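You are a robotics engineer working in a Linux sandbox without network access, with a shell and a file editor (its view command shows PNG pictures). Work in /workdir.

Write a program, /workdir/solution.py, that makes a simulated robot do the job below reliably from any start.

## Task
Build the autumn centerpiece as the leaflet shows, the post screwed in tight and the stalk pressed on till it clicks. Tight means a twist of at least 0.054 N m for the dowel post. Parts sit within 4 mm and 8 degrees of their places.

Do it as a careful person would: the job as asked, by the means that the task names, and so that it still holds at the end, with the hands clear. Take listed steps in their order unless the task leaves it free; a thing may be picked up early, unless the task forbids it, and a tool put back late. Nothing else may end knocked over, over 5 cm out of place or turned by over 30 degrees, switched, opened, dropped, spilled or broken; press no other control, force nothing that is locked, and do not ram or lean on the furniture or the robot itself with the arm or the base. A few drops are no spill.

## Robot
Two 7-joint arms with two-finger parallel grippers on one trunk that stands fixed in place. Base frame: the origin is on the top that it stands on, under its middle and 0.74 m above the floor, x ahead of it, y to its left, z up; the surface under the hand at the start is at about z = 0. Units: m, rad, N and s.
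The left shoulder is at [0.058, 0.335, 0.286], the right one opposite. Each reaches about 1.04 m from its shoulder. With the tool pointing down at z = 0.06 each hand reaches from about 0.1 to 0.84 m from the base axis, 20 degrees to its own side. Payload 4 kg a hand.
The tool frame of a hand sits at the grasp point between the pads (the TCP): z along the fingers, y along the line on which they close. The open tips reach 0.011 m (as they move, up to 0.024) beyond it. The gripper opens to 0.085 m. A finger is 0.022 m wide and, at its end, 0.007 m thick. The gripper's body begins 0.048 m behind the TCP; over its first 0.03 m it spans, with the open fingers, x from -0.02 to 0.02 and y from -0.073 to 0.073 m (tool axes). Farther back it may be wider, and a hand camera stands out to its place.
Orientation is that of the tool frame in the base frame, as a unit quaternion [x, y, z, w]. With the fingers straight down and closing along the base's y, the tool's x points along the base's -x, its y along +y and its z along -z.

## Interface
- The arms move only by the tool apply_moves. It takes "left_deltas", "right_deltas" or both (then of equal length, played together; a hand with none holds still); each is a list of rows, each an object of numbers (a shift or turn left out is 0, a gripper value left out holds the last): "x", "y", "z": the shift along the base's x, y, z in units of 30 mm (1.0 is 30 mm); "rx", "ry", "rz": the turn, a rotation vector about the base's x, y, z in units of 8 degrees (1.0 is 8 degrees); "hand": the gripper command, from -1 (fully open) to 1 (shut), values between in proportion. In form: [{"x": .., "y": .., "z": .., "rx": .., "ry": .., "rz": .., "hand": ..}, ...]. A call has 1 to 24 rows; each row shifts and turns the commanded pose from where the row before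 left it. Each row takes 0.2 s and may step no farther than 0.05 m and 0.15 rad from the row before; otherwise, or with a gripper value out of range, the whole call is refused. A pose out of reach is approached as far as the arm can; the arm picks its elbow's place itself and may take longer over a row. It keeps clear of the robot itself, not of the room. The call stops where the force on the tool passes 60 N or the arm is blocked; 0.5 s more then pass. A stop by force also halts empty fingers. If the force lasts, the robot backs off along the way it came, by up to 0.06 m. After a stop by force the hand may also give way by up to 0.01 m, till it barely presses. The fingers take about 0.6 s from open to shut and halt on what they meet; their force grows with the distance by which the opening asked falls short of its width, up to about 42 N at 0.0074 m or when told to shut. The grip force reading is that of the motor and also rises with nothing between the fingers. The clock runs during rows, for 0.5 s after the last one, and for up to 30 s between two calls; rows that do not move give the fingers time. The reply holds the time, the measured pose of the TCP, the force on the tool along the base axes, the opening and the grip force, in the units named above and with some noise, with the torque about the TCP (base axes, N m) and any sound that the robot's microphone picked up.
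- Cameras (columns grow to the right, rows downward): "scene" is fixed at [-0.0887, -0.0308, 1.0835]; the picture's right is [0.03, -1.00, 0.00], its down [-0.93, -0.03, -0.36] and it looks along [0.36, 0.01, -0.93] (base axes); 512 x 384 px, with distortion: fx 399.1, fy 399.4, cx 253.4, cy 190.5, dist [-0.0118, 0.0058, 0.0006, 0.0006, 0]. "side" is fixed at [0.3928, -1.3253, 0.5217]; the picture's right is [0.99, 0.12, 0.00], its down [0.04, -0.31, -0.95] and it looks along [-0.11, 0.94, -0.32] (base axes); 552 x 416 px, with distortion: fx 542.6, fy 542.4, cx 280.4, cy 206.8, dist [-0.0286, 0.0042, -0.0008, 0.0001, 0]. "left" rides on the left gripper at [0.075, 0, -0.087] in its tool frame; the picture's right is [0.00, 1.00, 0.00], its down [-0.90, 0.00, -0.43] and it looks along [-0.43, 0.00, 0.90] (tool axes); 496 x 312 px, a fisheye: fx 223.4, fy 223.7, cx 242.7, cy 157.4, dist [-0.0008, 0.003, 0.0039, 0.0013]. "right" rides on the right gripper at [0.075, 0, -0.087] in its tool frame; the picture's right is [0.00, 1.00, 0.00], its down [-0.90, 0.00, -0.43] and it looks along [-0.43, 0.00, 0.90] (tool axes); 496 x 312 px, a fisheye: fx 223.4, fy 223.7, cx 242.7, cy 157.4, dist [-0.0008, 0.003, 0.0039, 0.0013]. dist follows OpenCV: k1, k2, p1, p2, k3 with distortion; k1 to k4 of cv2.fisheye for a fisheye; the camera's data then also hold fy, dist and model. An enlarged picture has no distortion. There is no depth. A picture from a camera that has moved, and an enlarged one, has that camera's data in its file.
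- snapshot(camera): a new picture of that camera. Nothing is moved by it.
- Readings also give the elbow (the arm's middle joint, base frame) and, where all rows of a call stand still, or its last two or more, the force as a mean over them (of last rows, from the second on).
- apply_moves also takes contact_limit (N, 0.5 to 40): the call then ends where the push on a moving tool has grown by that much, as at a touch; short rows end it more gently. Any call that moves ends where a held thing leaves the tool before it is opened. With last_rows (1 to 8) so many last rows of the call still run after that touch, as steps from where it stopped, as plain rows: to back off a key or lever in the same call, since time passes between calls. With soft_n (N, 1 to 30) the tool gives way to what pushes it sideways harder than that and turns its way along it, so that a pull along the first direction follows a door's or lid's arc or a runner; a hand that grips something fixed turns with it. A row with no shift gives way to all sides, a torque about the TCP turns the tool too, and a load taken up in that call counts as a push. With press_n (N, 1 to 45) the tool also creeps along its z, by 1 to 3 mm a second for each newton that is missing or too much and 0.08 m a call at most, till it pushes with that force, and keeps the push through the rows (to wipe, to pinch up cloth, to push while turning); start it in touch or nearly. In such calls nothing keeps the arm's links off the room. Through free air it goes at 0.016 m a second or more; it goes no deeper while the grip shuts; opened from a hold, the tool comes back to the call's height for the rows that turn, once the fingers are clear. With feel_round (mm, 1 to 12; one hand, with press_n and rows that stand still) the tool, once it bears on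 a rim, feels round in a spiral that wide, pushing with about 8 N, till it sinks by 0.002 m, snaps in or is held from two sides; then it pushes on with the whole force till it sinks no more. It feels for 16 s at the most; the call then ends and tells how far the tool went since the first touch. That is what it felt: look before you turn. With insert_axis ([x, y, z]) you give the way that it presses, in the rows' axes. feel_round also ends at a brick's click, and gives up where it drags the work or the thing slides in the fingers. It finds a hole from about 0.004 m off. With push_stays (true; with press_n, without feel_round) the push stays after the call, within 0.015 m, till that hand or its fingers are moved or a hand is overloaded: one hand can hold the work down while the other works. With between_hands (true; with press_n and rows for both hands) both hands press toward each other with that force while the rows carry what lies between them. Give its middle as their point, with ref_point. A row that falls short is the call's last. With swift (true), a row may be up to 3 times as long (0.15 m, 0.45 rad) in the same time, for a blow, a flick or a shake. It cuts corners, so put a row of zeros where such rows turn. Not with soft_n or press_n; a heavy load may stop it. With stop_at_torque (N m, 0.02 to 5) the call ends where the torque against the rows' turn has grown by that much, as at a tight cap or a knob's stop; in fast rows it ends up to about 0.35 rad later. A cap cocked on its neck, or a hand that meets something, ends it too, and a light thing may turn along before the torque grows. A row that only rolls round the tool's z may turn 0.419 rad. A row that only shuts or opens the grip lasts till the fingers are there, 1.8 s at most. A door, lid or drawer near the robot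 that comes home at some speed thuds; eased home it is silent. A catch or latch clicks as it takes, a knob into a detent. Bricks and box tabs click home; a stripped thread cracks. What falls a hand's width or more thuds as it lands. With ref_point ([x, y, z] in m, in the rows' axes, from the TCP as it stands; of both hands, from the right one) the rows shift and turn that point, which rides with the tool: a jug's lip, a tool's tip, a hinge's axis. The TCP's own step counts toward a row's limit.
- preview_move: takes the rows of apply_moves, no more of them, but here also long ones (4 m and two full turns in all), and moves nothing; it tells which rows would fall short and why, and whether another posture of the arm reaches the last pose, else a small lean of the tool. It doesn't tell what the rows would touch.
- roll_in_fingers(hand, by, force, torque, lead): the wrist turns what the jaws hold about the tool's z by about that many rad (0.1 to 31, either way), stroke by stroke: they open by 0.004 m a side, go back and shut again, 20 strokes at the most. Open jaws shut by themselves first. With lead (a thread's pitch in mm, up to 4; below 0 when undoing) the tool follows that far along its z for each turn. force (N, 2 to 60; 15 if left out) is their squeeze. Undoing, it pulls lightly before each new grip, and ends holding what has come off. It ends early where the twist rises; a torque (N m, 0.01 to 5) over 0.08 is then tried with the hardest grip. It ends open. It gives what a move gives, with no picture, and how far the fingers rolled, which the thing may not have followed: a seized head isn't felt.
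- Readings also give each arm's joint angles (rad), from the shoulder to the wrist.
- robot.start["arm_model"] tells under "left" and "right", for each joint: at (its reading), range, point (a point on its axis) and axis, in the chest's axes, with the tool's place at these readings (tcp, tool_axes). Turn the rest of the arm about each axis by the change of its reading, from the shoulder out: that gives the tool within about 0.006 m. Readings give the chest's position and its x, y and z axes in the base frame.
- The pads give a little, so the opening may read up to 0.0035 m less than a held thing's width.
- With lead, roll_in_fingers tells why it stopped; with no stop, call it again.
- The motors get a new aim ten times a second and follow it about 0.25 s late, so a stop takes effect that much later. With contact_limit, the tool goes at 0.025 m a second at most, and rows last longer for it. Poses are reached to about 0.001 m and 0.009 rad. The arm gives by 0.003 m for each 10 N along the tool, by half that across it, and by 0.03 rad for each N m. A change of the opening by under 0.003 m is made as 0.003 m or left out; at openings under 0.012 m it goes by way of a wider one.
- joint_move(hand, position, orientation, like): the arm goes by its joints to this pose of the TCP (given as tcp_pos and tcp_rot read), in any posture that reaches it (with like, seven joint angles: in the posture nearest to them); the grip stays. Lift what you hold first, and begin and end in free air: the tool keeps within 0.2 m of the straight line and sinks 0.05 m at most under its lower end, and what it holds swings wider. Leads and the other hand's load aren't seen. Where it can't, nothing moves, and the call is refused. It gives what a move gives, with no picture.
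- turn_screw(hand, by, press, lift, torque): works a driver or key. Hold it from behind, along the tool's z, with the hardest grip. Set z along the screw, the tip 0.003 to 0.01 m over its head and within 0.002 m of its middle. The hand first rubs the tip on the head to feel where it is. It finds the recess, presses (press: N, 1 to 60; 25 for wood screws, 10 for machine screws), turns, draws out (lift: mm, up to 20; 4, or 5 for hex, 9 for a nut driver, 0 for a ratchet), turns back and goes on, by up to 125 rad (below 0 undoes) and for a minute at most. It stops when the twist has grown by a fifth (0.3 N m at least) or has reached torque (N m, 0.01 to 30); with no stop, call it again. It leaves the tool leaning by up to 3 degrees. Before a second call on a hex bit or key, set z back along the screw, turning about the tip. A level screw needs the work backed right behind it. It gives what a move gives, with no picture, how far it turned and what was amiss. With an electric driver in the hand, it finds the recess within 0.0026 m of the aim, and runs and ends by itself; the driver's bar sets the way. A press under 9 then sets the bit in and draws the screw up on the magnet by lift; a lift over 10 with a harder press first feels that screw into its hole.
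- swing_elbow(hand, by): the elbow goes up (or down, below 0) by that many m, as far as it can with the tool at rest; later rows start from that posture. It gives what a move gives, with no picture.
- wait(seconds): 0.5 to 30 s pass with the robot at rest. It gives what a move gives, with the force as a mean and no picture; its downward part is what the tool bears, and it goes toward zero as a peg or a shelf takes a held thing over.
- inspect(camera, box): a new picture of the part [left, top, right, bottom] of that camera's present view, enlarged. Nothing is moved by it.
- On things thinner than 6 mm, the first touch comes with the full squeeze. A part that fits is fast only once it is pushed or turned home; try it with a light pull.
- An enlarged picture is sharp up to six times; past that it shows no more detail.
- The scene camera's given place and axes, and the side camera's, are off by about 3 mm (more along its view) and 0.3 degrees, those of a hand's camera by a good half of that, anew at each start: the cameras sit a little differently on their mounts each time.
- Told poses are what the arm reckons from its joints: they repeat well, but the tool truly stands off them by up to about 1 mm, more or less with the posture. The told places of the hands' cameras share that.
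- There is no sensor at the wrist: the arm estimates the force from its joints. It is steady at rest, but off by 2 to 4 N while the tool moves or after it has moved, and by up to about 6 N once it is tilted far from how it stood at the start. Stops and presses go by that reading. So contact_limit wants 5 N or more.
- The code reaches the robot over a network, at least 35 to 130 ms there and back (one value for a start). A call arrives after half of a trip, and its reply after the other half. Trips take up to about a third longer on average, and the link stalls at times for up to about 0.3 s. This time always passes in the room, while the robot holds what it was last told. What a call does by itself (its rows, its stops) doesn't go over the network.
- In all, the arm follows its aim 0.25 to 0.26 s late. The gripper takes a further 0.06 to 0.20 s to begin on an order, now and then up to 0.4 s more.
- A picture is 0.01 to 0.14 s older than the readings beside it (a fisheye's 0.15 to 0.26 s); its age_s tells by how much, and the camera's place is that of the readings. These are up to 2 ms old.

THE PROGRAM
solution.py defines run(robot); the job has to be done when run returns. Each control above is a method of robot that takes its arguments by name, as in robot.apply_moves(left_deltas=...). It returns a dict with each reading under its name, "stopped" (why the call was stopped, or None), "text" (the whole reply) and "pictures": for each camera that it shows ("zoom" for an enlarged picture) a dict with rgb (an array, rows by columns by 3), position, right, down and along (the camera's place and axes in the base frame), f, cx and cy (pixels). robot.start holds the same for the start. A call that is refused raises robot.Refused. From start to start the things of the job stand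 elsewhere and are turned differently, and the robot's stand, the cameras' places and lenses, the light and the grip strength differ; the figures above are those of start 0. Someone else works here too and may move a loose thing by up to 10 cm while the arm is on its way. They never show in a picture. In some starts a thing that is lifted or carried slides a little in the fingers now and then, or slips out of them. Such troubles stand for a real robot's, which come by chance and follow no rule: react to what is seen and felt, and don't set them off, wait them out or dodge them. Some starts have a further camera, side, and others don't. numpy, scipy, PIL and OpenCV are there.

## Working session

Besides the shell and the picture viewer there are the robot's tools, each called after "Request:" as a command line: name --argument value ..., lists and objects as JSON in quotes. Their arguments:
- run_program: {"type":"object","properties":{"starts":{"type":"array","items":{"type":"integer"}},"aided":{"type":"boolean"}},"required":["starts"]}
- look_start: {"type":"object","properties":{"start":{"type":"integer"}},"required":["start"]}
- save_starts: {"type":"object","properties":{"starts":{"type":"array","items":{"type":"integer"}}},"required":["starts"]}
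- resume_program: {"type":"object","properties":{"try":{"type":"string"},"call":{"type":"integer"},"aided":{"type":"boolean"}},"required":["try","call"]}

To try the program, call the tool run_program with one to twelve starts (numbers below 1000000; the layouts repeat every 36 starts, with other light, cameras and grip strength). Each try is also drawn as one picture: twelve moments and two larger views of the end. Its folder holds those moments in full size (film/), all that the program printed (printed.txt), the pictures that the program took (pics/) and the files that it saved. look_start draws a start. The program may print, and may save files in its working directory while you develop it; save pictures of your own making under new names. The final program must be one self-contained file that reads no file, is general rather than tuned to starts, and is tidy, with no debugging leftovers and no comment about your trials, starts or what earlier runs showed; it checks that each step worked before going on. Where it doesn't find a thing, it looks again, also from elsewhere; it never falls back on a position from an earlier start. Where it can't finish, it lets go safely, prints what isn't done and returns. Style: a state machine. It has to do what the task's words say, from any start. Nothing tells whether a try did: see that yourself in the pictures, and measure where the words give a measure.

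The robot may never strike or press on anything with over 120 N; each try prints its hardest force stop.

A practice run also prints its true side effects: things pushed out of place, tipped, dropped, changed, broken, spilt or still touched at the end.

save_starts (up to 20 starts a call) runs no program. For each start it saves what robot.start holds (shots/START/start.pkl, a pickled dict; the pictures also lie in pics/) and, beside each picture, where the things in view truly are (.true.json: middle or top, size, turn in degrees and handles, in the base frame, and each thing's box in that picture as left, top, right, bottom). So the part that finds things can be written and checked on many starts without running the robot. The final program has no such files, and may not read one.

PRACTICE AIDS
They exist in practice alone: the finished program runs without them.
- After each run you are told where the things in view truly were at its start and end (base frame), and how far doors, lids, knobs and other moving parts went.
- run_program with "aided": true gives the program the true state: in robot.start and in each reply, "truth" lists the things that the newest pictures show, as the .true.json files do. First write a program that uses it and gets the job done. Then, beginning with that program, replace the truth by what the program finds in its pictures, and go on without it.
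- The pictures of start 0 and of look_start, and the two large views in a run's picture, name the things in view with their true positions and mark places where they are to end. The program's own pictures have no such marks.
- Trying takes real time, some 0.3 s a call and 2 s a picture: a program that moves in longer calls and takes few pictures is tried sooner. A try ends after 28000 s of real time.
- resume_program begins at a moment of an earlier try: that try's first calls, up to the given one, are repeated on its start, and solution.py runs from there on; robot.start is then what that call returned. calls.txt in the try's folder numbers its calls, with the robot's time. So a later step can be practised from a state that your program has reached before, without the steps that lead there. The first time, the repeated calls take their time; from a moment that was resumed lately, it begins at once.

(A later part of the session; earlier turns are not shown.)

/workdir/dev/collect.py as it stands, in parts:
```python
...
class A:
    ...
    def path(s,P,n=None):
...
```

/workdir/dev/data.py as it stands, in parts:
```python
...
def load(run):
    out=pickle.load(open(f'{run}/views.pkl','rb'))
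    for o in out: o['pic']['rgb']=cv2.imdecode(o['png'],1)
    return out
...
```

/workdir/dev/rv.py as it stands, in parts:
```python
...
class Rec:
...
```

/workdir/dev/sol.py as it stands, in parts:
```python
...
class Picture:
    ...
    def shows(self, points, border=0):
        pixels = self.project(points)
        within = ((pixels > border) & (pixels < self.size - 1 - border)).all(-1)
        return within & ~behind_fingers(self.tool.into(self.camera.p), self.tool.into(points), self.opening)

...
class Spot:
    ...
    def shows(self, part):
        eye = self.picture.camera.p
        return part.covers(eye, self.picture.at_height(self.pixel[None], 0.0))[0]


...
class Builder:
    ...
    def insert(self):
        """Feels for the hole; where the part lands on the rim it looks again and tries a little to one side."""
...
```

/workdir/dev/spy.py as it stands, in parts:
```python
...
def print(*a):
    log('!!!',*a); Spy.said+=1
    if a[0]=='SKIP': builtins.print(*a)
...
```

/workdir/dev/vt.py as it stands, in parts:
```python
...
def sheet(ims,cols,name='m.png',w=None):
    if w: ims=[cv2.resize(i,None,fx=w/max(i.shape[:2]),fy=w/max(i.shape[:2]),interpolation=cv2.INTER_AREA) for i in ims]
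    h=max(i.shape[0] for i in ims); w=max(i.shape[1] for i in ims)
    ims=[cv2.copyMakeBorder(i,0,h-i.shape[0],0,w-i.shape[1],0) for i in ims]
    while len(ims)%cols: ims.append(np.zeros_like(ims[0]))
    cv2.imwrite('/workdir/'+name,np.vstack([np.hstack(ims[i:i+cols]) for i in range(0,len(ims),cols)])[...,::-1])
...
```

```bash
cd /workdir; python3 dev/sum.py 018 | cut -c1-260; grep -A28 "== cone at cone left" runs/018_start0/log.txt | cut -c1-170 | head -70
```

```text
# 0 704 END 8 real 1268
    orange | ~pumpkin; grasp: has moved; locate: is not where it was
    cone right | insert: does not go in; insert: the plank is not where it was; carry: the plank is not where it was x3; recover: there is no place to set down x3
# 1 856 END 3 real 1504
    holder left | ~cone x20
    holder right | ~cone x20
    dahlia middle | ~cone x20
    dahlia left | ~cone x20
    dahlia right | locate: the left arm fell short by 0.621 m; locate: the left arm fell short by 0.620 m; ~cone x22; insert: the plank is not where it was; carry: the plank is not where it was; carry: cannot be brought to its place in thi x4
# 2 no log
# 3 955 END 3 real 1734
    stalk | check: the left arm fell short by 0.492 m; search: the left arm fell short by 0.490 m; search: the left arm fell short by 0.488 m; search: the left arm fell short by 0.487 m; search: the left arm fell short by 0.485 m; SKIP stalk at post
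    cone left | locate: the left arm fell short by 0.483 m; locate: the left arm fell short by 0.480 m; locate: the left arm fell short by 0.479 m; locate: the left arm fell short by 0.476 m; locate: the left arm fell short by 0.473 m; SKIP cone at cone left
    cone right | locate: the left arm fell short by 0.471 m; locate: the left arm fell short by 0.468 m; locate: the left arm fell short by 0.464 m; locate: the left arm fell short by 0.459 m; locate: the left arm fell short by 0.455 m; SKIP cone at cone right
    holder left | locate: the left arm fell short by 0.443 m; locate: STOP: the arm was blocked (upper arm x4; SKIP holder at holder left
    holder right | locate: STOP: the arm was blocked (upper arm x5; SKIP holder at holder right
    dahlia middle | locate: STOP: the arm was blocked (upper arm
    dahlia left | lower: sticks on its way down; insert: does not go in; carry: cannot be brought to its place in thi; ~plank; ~leaf x2; ~pumpkin x3; ~dahlia x2; ~post; grasp: has moved; grasp: the fingers missed the red dahlia; SKIP red dahlia at dahlia left
    dahlia right | carry: STOP: the force on the tool passed it x7; carry: cannot be brought to its place in thi
# 4 1569 END 0 real 2173
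    cream | locate: is not where it was; plan: no grip on was found x4; SKIP cream pumpkin at post
    stalk | search: is nowhere to be seen x5; SKIP stalk at post
    holder left | ~cone x20
    holder right | ~cone x20
    dahlia middle | ~cone x20
    dahlia left | ~cone x62; lower: sticks on its way down; check: does not sit; grasp: the fingers missed the red dahlia; ~dahlia
    dahlia right | ~cone x44; insert: the plank is not where it was x2; carry: the plank is not where it was x3; SKIP pink dahlia at dahlia right
    candle left | ~cone x32; ~dahlia; carry: is not where it was x5; SKIP candle at holder left
    candle right | ~candle; ~cone x32; carry: is not where it was x5; SKIP candle at holder right
# 5 1378 END 0 real 2091
    orange | carry: STOP: the held thing left the tool; ~pumpkin
    stalk | locate: is not where it was x2; search: is nowhere to be seen x3; SKIP stalk at post
    cone right | ~cone x16; lower: sticks on its way down; carry: cannot be brought to its place in thi
    holder left | ~cone x24; locate: is not where it was
    holder right | ~holder x62; ~cone x62; locate: is not where it was x3; search: is nowhere to be seen; search: STOP: the arm was blocked (upper arm; SKIP holder at holder right
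    dahlia middle | locate: STOP: the arm was blocked (upper arm x5; SKIP yellow dahlia at dahlia middle
    dahlia left | ~holder x42; ~cone x42; lower: sticks on its way down x2; carry: the plank is not where it was x3; SKIP red dahlia at dahlia left
    dahlia right | locate: STOP: the arm was blocked x5; SKIP pink dahlia at dahlia right
    candle left | ~holder x22; ~cone x22; ~dahlia; carry: STOP: the arm was blocked (upper arm  x5; SKIP candle at holder left
    candle right | ~holder x16; ~candle; ~cone x16; carry: the left arm fell short by 0.009 m; ~plank x2; ~leaf x5; ~pumpkin x9; ~post x3; carry: is not where it was; carry: the left arm fell short by 0.020 m; carry: STOP: the force on the tool passed it; carr
# 6 1129 Traceback (most recent call last):
    small leaf | carry: cannot be brought to its place in thi; ~leaf
    cream | locate: is not where it was; plan: no grip on was found x4; SKIP cream pumpkin at post
    cone left | lower: sticks on its way down
    holder left | ~cone x40; grasp: has moved x5; SKIP holder at holder left
    holder right | ~cone x40; grasp: has moved x5; SKIP holder at holder right
    dahlia middle | ~cone x20
    dahlia left | ~cone x26; lower: sticks on its way down; carry: the left arm fell short by 0.011 m x3; carry: the left arm fell short by 0.010 m; set_down: cannot be brought to its place in ; SKIP red dahlia at dahlia left
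    dahlia right | ~cone x40; ~dahlia; insert: the plank is not where it was; carry: the plank is not where it was x4; SKIP pink dahlia at dahlia right
    candle left | ~cone x14; ~dahlia; ~^^; ~ x2; ~~~~^^^
# 7 488 END 16 real 706
    post | carry: STOP: the held thing left the tool; ~post; search: is nowhere to be seen x4
# 8 996 Traceback (most recent call last):
     | survey: the plank or a tray was not found x3
    cream | grasp: the fingers missed the cream pumpkin; locate: is not where it was
    stalk | check: the right arm fell short by 0.557 m; search: the right arm fell short by 0.555 m x2; search: the right arm fell short by 0.553 m; search: the right arm fell short by 0.551 m; SKIP stalk at post
    cone left | locate: the right arm fell short by 0.550 m; locate: the right arm fell short by 0.549 m x4; SKIP cone at cone left
    cone right | locate: the right arm fell short by 0.549 m x5; SKIP cone at cone right
    holder left | locate: the right arm fell short by 0.549 m x5; SKIP holder at holder left
    holder right | locate: the right arm fell short by 0.549 m x5; SKIP holder at holder right
    dahlia left | locate: the left arm fell short by 0.075 m
    dahlia right | check: does not sit; grasp: has moved x2; plan: no grip on was found
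    candle left | ~^^; ~ x2; ~~~~^^^
# 9 885 END 0 real 1494
    orange | grasp: has moved
    holder left | ~cone x20
    holder right | ~cone x20
    dahlia middle | ~cone x28; grasp: has moved
    dahlia left | ~cone x40; insert: the plank is not where it was; carry: the left arm fell short by 0.014 m; carry: the plank is not where it was x3; SKIP red dahlia at dahlia left
    dahlia right | locate: STOP: the arm was blocked (upper arm x2; locate: STOP: the arm was blocked x3; SKIP pink dahlia at dahlia right
    candle left | locate: STOP: the arm was blocked x3; locate: STOP: the arm was blocked (upper arm x2; SKIP candle at holder left
    candle right | locate: STOP: the arm was blocked (upper arm x5; SKIP candle at holder right; finish: STOP: the arm was blocked x4; finish: STOP: the arm was blocked (upper arm x4
# 10 906 END 8 real 1475
    stalk | locate: is not where it was x3; search: is nowhere to be seen x2; SKIP stalk at post
    cone left | insert: does not go in; carry: cannot be brought to its place in thi; ~cone
    cone right | insert: the plank is not where it was; carry: there is no place to set down x4; recover: there is no place to set down x3
# 11 618 END 9 real 1051
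    stalk | carry: cannot be brought to its place in thi
    cone left | insert: does not go in; insert: the plank is not where it was; carry: there is no place to set down x3; recover: there is no place to set down x3
  526 == cone at cone left #328 real 946
  535     locate cone pics [101, 102] 1.22+0.93 err [-1.0  0.8  3.1] tilt 3/0
  535     plan right  tilt 0 price 0.9 w 42 cost 1.2+1.4 open 58 drop 0 #337
  553     load d[-0.4  0.2  0.3] 0.7deg cone pics [105] 1.12+0.99 err [0.3 1.2 2.9] tilt 2/1
  562     guide plank pics [106, 107] 1.13+0.72 err [-0.7  0.1 -1.0] tilt 0/0
  562     load d[-0.4 -0.2  0.3] 0.5deg cone pics [108] 1.08+0.95 err [-1.0 -0.0  3.7] tilt 1/3
  566     load d[-0.2  0.1  0.2] 0.3deg cone pics [109] 0.98+0.96 err [-1.0  0.5  2.1] tilt 1/2
  566     guide plank pics [106, 107, 109] 1.06+0.70 err [-0.8  0.2 -0.8] tilt 0/0
  570     insert foot z 22.9 F [-2.3  2.3 -1.1] w 42.2 #359
  572     apply_moves #360 stopped in row 4 (right hand): touch  F [0.1 0.0 0.4] z 62.0
  572     lower foot z 15.3 F [0.1 0.0 0.4] w 42.2 #360
  574     check cone pics [110] 1.03+0.98 err [-0.5  0.9 -0.5] tilt 1/0
  574 == cone at cone right #363 real 1010
  582     locate cone pics [111, 112] 1.25+0.97 err [-0.5  1.3  2.2] tilt 3/0
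  582     plan left  tilt -0 price 0.9 w 42 cost 1.2+1.4 open 58 drop 0 #372
  597     load d[-4.1  1.0  0.1] 7.5deg cone pics [115] 1.03+0.67 err [-0.3  0.5  2.8] tilt 8/1
  604     guide plank pics [116, 117] 1.11+0.68 err [ 0.1  1.5 -0.4] tilt 0/0
  604     load d[-0.0 -0.4  0.2] 0.6deg cone pics [118] 1.06+0.98 err [-0.2  0.9  2.2] tilt 0/7
  609     load d[-0.3 -0.2 -0.0] 0.3deg cone pics [119] 0.94+0.98 err [-0.6  1.3  2.3] tilt 0/8
  609     guide plank pics [116, 117, 119] 1.03+0.64 err [ 0.1  1.5 -0.4] tilt 0/0
  613     apply_moves #393 stopped in row 5 (left hand): touch  F [-0.5  0.6  2.1] z 80.1
  614     load d[-0.2 -0.1 -0.0] 0.3deg cone pics [120] 0.93+0.98 err [-1.4  1.1  2.5] tilt 1/9
  614     guide plank pics [116, 117, 120] 1.06+0.63 err [ 0.1  1.5 -0.5] tilt 0/0
  617     apply_moves #397 stopped in row 4 (left hand): touch  F [-1.0  2.5  1.8] z 80.1
  618     load d[-0.2 -0.3 -0.0] 0.2deg cone pics [121] 0.94+0.98 err [-1.8  0.4  2.2] tilt 0/10
  618     guide plank pics [116, 117, 121] 1.05+0.64 err [ 0.0  1.6 -0.4] tilt 0/0
  621     apply_moves #401 stopped in row 4 (left hand): touch  F [-1.1  0.9  2.5] z 80.2
  622     load d[-0.3 -0.2  0.0] 0.3deg cone pics [122] 0.96+0.98 err [-1.4  0.6  2.4] tilt 0/10
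  622     guide plank pics [116, 117, 122] 1.02+0.63 err [ 0.1  1.6 -0.4] tilt 0/0
```

```bash
cd /workdir; cut -c1-190 runs/018_start7/log.txt | sed -n 14,40p; grep -B8 -A6 "left the tool" runs/018_start5/log.txt | cut -c1-190 | head -30; cat /tmp/label.out | tail -18; cat /tmp/train.out
```

```text
   62     survey holder 1.26 err [ 0.3 -0.9 -0.7] tilt 1/0
   62     survey holder 1.17 err [ 1.1  0.4 -4.5] tilt 1/0
   62     survey post 1.06 err [ 0.3 -1.4 -0.0] tilt 0/0
   62     missing []
   62 == post at post #27 real 237
   68     locate post pics [14, 15] 0.84+0.50 err [-0.5 -1.0 -0.9] tilt 0/0
   68     plan left  tilt 0 price 0.0 w 10 cost 0.0+0.0 open 26 drop 0 #36
   80     load d[ 0.5 -0.4  0.4] 0.2deg post pics [18] 0.79+0.50 err [ 0.1 -0.4 -2.1] tilt 0/0
   84     apply_moves #46 stopped in row 14 (left hand): the held thing left the tool  F [1.5 0.2 0.4] z 194.1
   84 !!! carry: the left arm was stopped on its way: stopped in row 14 (left hand): the held thing left the tool; the commanded pose is now the measured one
   84    recover #46
   87 == post at post #48 real 269
   87    search #48
   94     ~~ moved dowel post [445.0 430.0 113.0] -> [249.0  60.0  36.0] tilt 0 90 yaw -90.0 -50.0
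  184 !!! search: the post is nowhere to be seen
  184    recover #116
  187 == post at post #118 real 378
  187    search #118
  288 !!! search: the post is nowhere to be seen
  288    recover #185
  292 == post at post #187 real 492
  292    search #187
  383 !!! search: the post is nowhere to be seen
  383    recover #254
  386 == post at post #256 real 599
  386    search #256
  482 !!! search: the post is nowhere to be seen
  224     guide post pics [29, 30, 32] 0.75+0.50 err [-0.2 -0.8 -0.1] tilt 0/0
  228     insert foot z 149.8 F [2.3 2.1 2.8] w 47.6 #92
  233     lower foot z 42.2 F [1.5 0.1 2.1] w 47.6 #93
  237     check large leaf pics [33] 1.31+0.85 err [-0.9 -2.5 -0.1] tilt 0/0
  237 == orange pumpkin at post #96 real 476
  242     locate orange pumpkin pics [34, 35] 1.54+0.74 err [-0.3 -0.3 -0.1] tilt 1/0
  242     plan left  tilt 38 price 0.6 w 58 cost 1.2+0.7 open 73 drop 0 #104
  256     load d[ 0.1 -0.2 -0.3] 0.8deg orange pumpkin pics [38] 1.05+0.82 err [-0.3 -1.0 -0.8] tilt 1/0
  259     apply_moves #114 stopped in row 9 (left hand): the held thing left the tool heard: thud F [-0.2  1.4 -0.1] z 230.2
  259 !!! carry: the left arm was stopped on its way: stopped in row 9 (left hand): the held thing left the tool; the commanded pose is now the measured one
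  259    recover #114
  262 == orange pumpkin at post #116 real 513
  262    search #116
  264     ~~ moved orange wooden pumpkin [119.0 136.0  56.0] -> [ 98.0 -81.0  21.0] tilt 0 0 yaw 85.0 45.0
  264 == orange pumpkin at post #119 real 517
  269     locate orange pumpkin pics [40, 41] 1.55+0.72 err [ 0.2 -0.1 -0.6] tilt 0/0
runs/018_start0 {'left': array([ 0.  ,  0.01, -0.1 ,  0.  ]), 'right': array([ 0.03,  0.01, -0.  ,  0.  ])}
runs/018_start1 {'left': array([-0.03, -0.01, -0.05,  0.  ]), 'right': array([ 0.02,  0.02, -0.04,  0.  ])}
runs/018_start10 {'left': array([ 0.04,  0.  , -0.12,  0.  ]), 'right': array([ 0.05, -0.03,  0.04,  0.  ])}
runs/018_start11 {'left': array([ 0.  , -0.01, -0.04,  0.  ]), 'right': array([-0.02, -0.04,  0.1 ,  0.  ])}
runs/018_start3 {'left': array([ 0.01,  0.01, -0.07,  0.  ]), 'right': array([-0.03, -0.  ,  0.11,  0.  ])}
0.9186566977396676 [ 0.32 -0.42  0.02]
runs/018_start4 {'left': array([ 0.01,  0.01, -0.14,  0.  ]), 'right': array([ 0.06,  0.04, -0.  ,  0.  ])}
runs/018_start5 {'left': array([ 0. , -0. , -0.1,  0. ]), 'right': array([ 0.04, -0.02,  0.13,  0.  ])}
runs/018_start6 {'left': array([ 0.01,  0.02, -0.21,  0.  ]), 'right': array([ 0.03, -0.  , -0.03,  0.  ])}
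runs/018_start7 {'left': array([-0.01, -0.02,  0.11,  0.  ]), 'right': array([-0.  , -0.01,  0.03,  0.  ])}cat: /tmp/train.out: No such file or directory
```

```bash
cd /workdir; cat dev/vt.py; ls runs/018_start7/ runs/018_start7/film | head -30; python3 - <<'E'
import json
for t in json.load(open('/workdir/shots/7/pics/000_scene.true.json')) if __import__('os').path.exists('/workdir/shots/7/pics/000_scene.true.json') else []: print(t if isinstance(t,str) else {k:v for k,v in t.items() if k!='box'})
E
ls shots | head -40
```

```text
from truth import *
import pickle,time
np.set_printoptions(precision=2,suppress=True,linewidth=200)
MOUNT0=Pose(np.array([75,0,-87])*MM,np.array([[0,1,0],[-0.9027,0,-0.4302],[-0.4302,0,0.9027]]).T)
def picture_of(v,offset=(0,0,0)):
    d=dict(v['pic']); d['rgb']=cv2.imdecode(v['png'],1)
    ax=np.array([d['right'],d['down'],d['along']]).T; u,_,w=np.linalg.svd(ax); ax=u@w
    if 'tool' in v: p=v['tool'][0]; wd=v['width']
    else: p=v['reading'][v['side']+'_tcp_pos']; wd=v['reading'][v['side']+'_grip_width']
    tool=Pose(p,ax@MOUNT0.axes.T)
    P=Picture(d,Pose(tool.out(MOUNT0.p+offset),ax),tool,wd,None)
    P.focus=v['focus'] if 'focus' in v else P.at_height(P.size/2,0.03) if v['tag'] in('survey','pre','aside','after') else tool.out([0,0,0.02])
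    P.v=v; P.raw=d['rgb']; return P
def views(run): return pickle.load(open(f'/workdir/runs/{run}/views.pkl','rb'))
def draw(im,P,edges,col=(0,255,255),s=1):
    e=edges.only(P.shows(edges.points))
    for u,o in zip(P.project(e.points),e.outer):
        cv2.circle(im,tuple(int(x) for x in np.round(((u+0.5)*s-0.5)*16)),12,col if o else (0,255,0),-1,cv2.LINE_AA,4)
    return im
def over(P,kind,pose,txt='',s=1):
    im=cv2.resize(P.raw,None,fx=s,fy=s,interpolation=cv2.INTER_CUBIC); draw(im,P,edges_of(kind,pose,P),s=s); cv2.putText(im,txt,(3,14),0,0.45,(255,255,0),1); return im
def sheet(ims,cols,name='m.png',w=None):
    if w: ims=[cv2.resize(i,None,fx=w/max(i.shape[:2]),fy=w/max(i.shape[:2]),interpolation=cv2.INTER_AREA) for i in ims]
    h=max(i.shape[0] for i in ims); w=max(i.shape[1] for i in ims)
    ims=[cv2.copyMakeBorder(i,0,h-i.shape[0],0,w-i.shape[1],0) for i in ims]
    while len(ims)%cols: ims.append(np.zeros_like(ims[0]))
    cv2.imwrite('/workdir/'+name,np.vstack([np.hstack(ims[i:i+cols]) for i in range(0,len(ims),cols)])[...,::-1])
KINDS={k.name:k for k in list(NAMES.values())+[STALK]}

def silhouette(P,part,shrink,zr=None):
    m=np.zeros(P.size[::-1],'u1'); k=part.kind
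    if P.camera.into(part.middle)[2]<0.05: return m>0
    if k.flat:
        O=k.outline*(1-shrink/k.outline.max(0))
        for z in ((k.height,) if shrink>0 else np.linspace(0,k.height,6)): cv2.fillPoly(m,[P.project(part.pose.out(np.c_[O,np.full(len(O),z)])).round().astype('i4')],1)
        if shrink>0:
            for x,y,z,r in k.rims: cv2.fillPoly(m,[P.project(part.pose.out(heading(np.linspace(0,6.28,20))*(r+0.001)+[x,y,k.height])).round().astype('i4')],0)
        return m>0
    lo,hi=zr or (0,k.height); zs=np.linspace(lo+shrink,hi-shrink,16); H=heading(np.linspace(0,6.283,24))
    C=[P.project(part.pose.out(H*max(k.radius_at(np.clip(z,1e-4,k.height-1e-4))-shrink,1e-4)+z*UP)) for z in zs]
    for A,B in zip(C,C[1:]): cv2.fillConvexPoly(m,cv2.convexHull(np.r_[A,B].round().astype('i4')),1)
    return m>0
runs/018_start7/:
calls.txt
film
film.png
log.txt
pics
printed.txt
rec.pkl
solution.py

runs/018_start7/film:
00_0s.png
01_23s.png
02_68s.png
03_94s.png
04_122s.png
05_144s.png
06_184s.png
07_220s.png
08_275s.png
09_343s.png
10_404s.png
11_488s.png
time_s
things
0
1
10
11
12
13
14
15
16
17
18
19
2
20
21
22
23
3
4
5
6
7
8
9
```

```bash
cd /workdir; cat > /tmp/t.py <<'E'
import sys; sys.path.insert(0,'/workdir/dev')
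from rv import *
R=Rec('018_start7'); pt=np.array([0.249,0.06,0.036]); ims=[]
for n,v in R.pics.items():
    if v['state']=='search' and n<45:
        P=R[n]; R.cache.clear()
        if P.shows(pt,60) and len(ims)<3: ims.append(P.raw)
sheet(ims,3,w=530)
import json
for t in json.load(open('/workdir/shots/7/pics/000_scene.true.json'))['things']:
    if 'candle' in t['name'] or 'post' in t['name']: print({k:v for k,v in t.items() if k!='box'})
E
python3 /tmp/t.py
```

```text
{'name': 'candle holder', 'centre': [0.171, 0.371, 0.016], 'size': [0.034, 0.034, 0.032], 'yaw': -170.0, 'tilt': 0, 'foot_top_z': [0.0, 0.032]}
{'name': 'dinner candle', 'centre': [0.445, 0.502, 0.063], 'size': [0.021, 0.021, 0.108], 'yaw': -90.0, 'tilt': 0, 'foot_top_z': [0.009, 0.117]}
{'name': 'candle holder', 'centre': [0.377, -0.28, 0.025], 'size': [0.034, 0.034, 0.032], 'yaw': -17.0, 'tilt': 0, 'foot_top_z': [0.009, 0.041]}
{'name': 'dinner candle', 'centre': [0.445, -0.23, 0.063], 'size': [0.021, 0.021, 0.108], 'yaw': -90.0, 'tilt': 0, 'foot_top_z': [0.009, 0.117]}
{'name': 'dowel post', 'centre': [0.445, 0.43, 0.078], 'size': [0.01, 0.01, 0.138], 'yaw': -90.0, 'tilt': 0, 'foot_top_z': [0.009, 0.147]}
```

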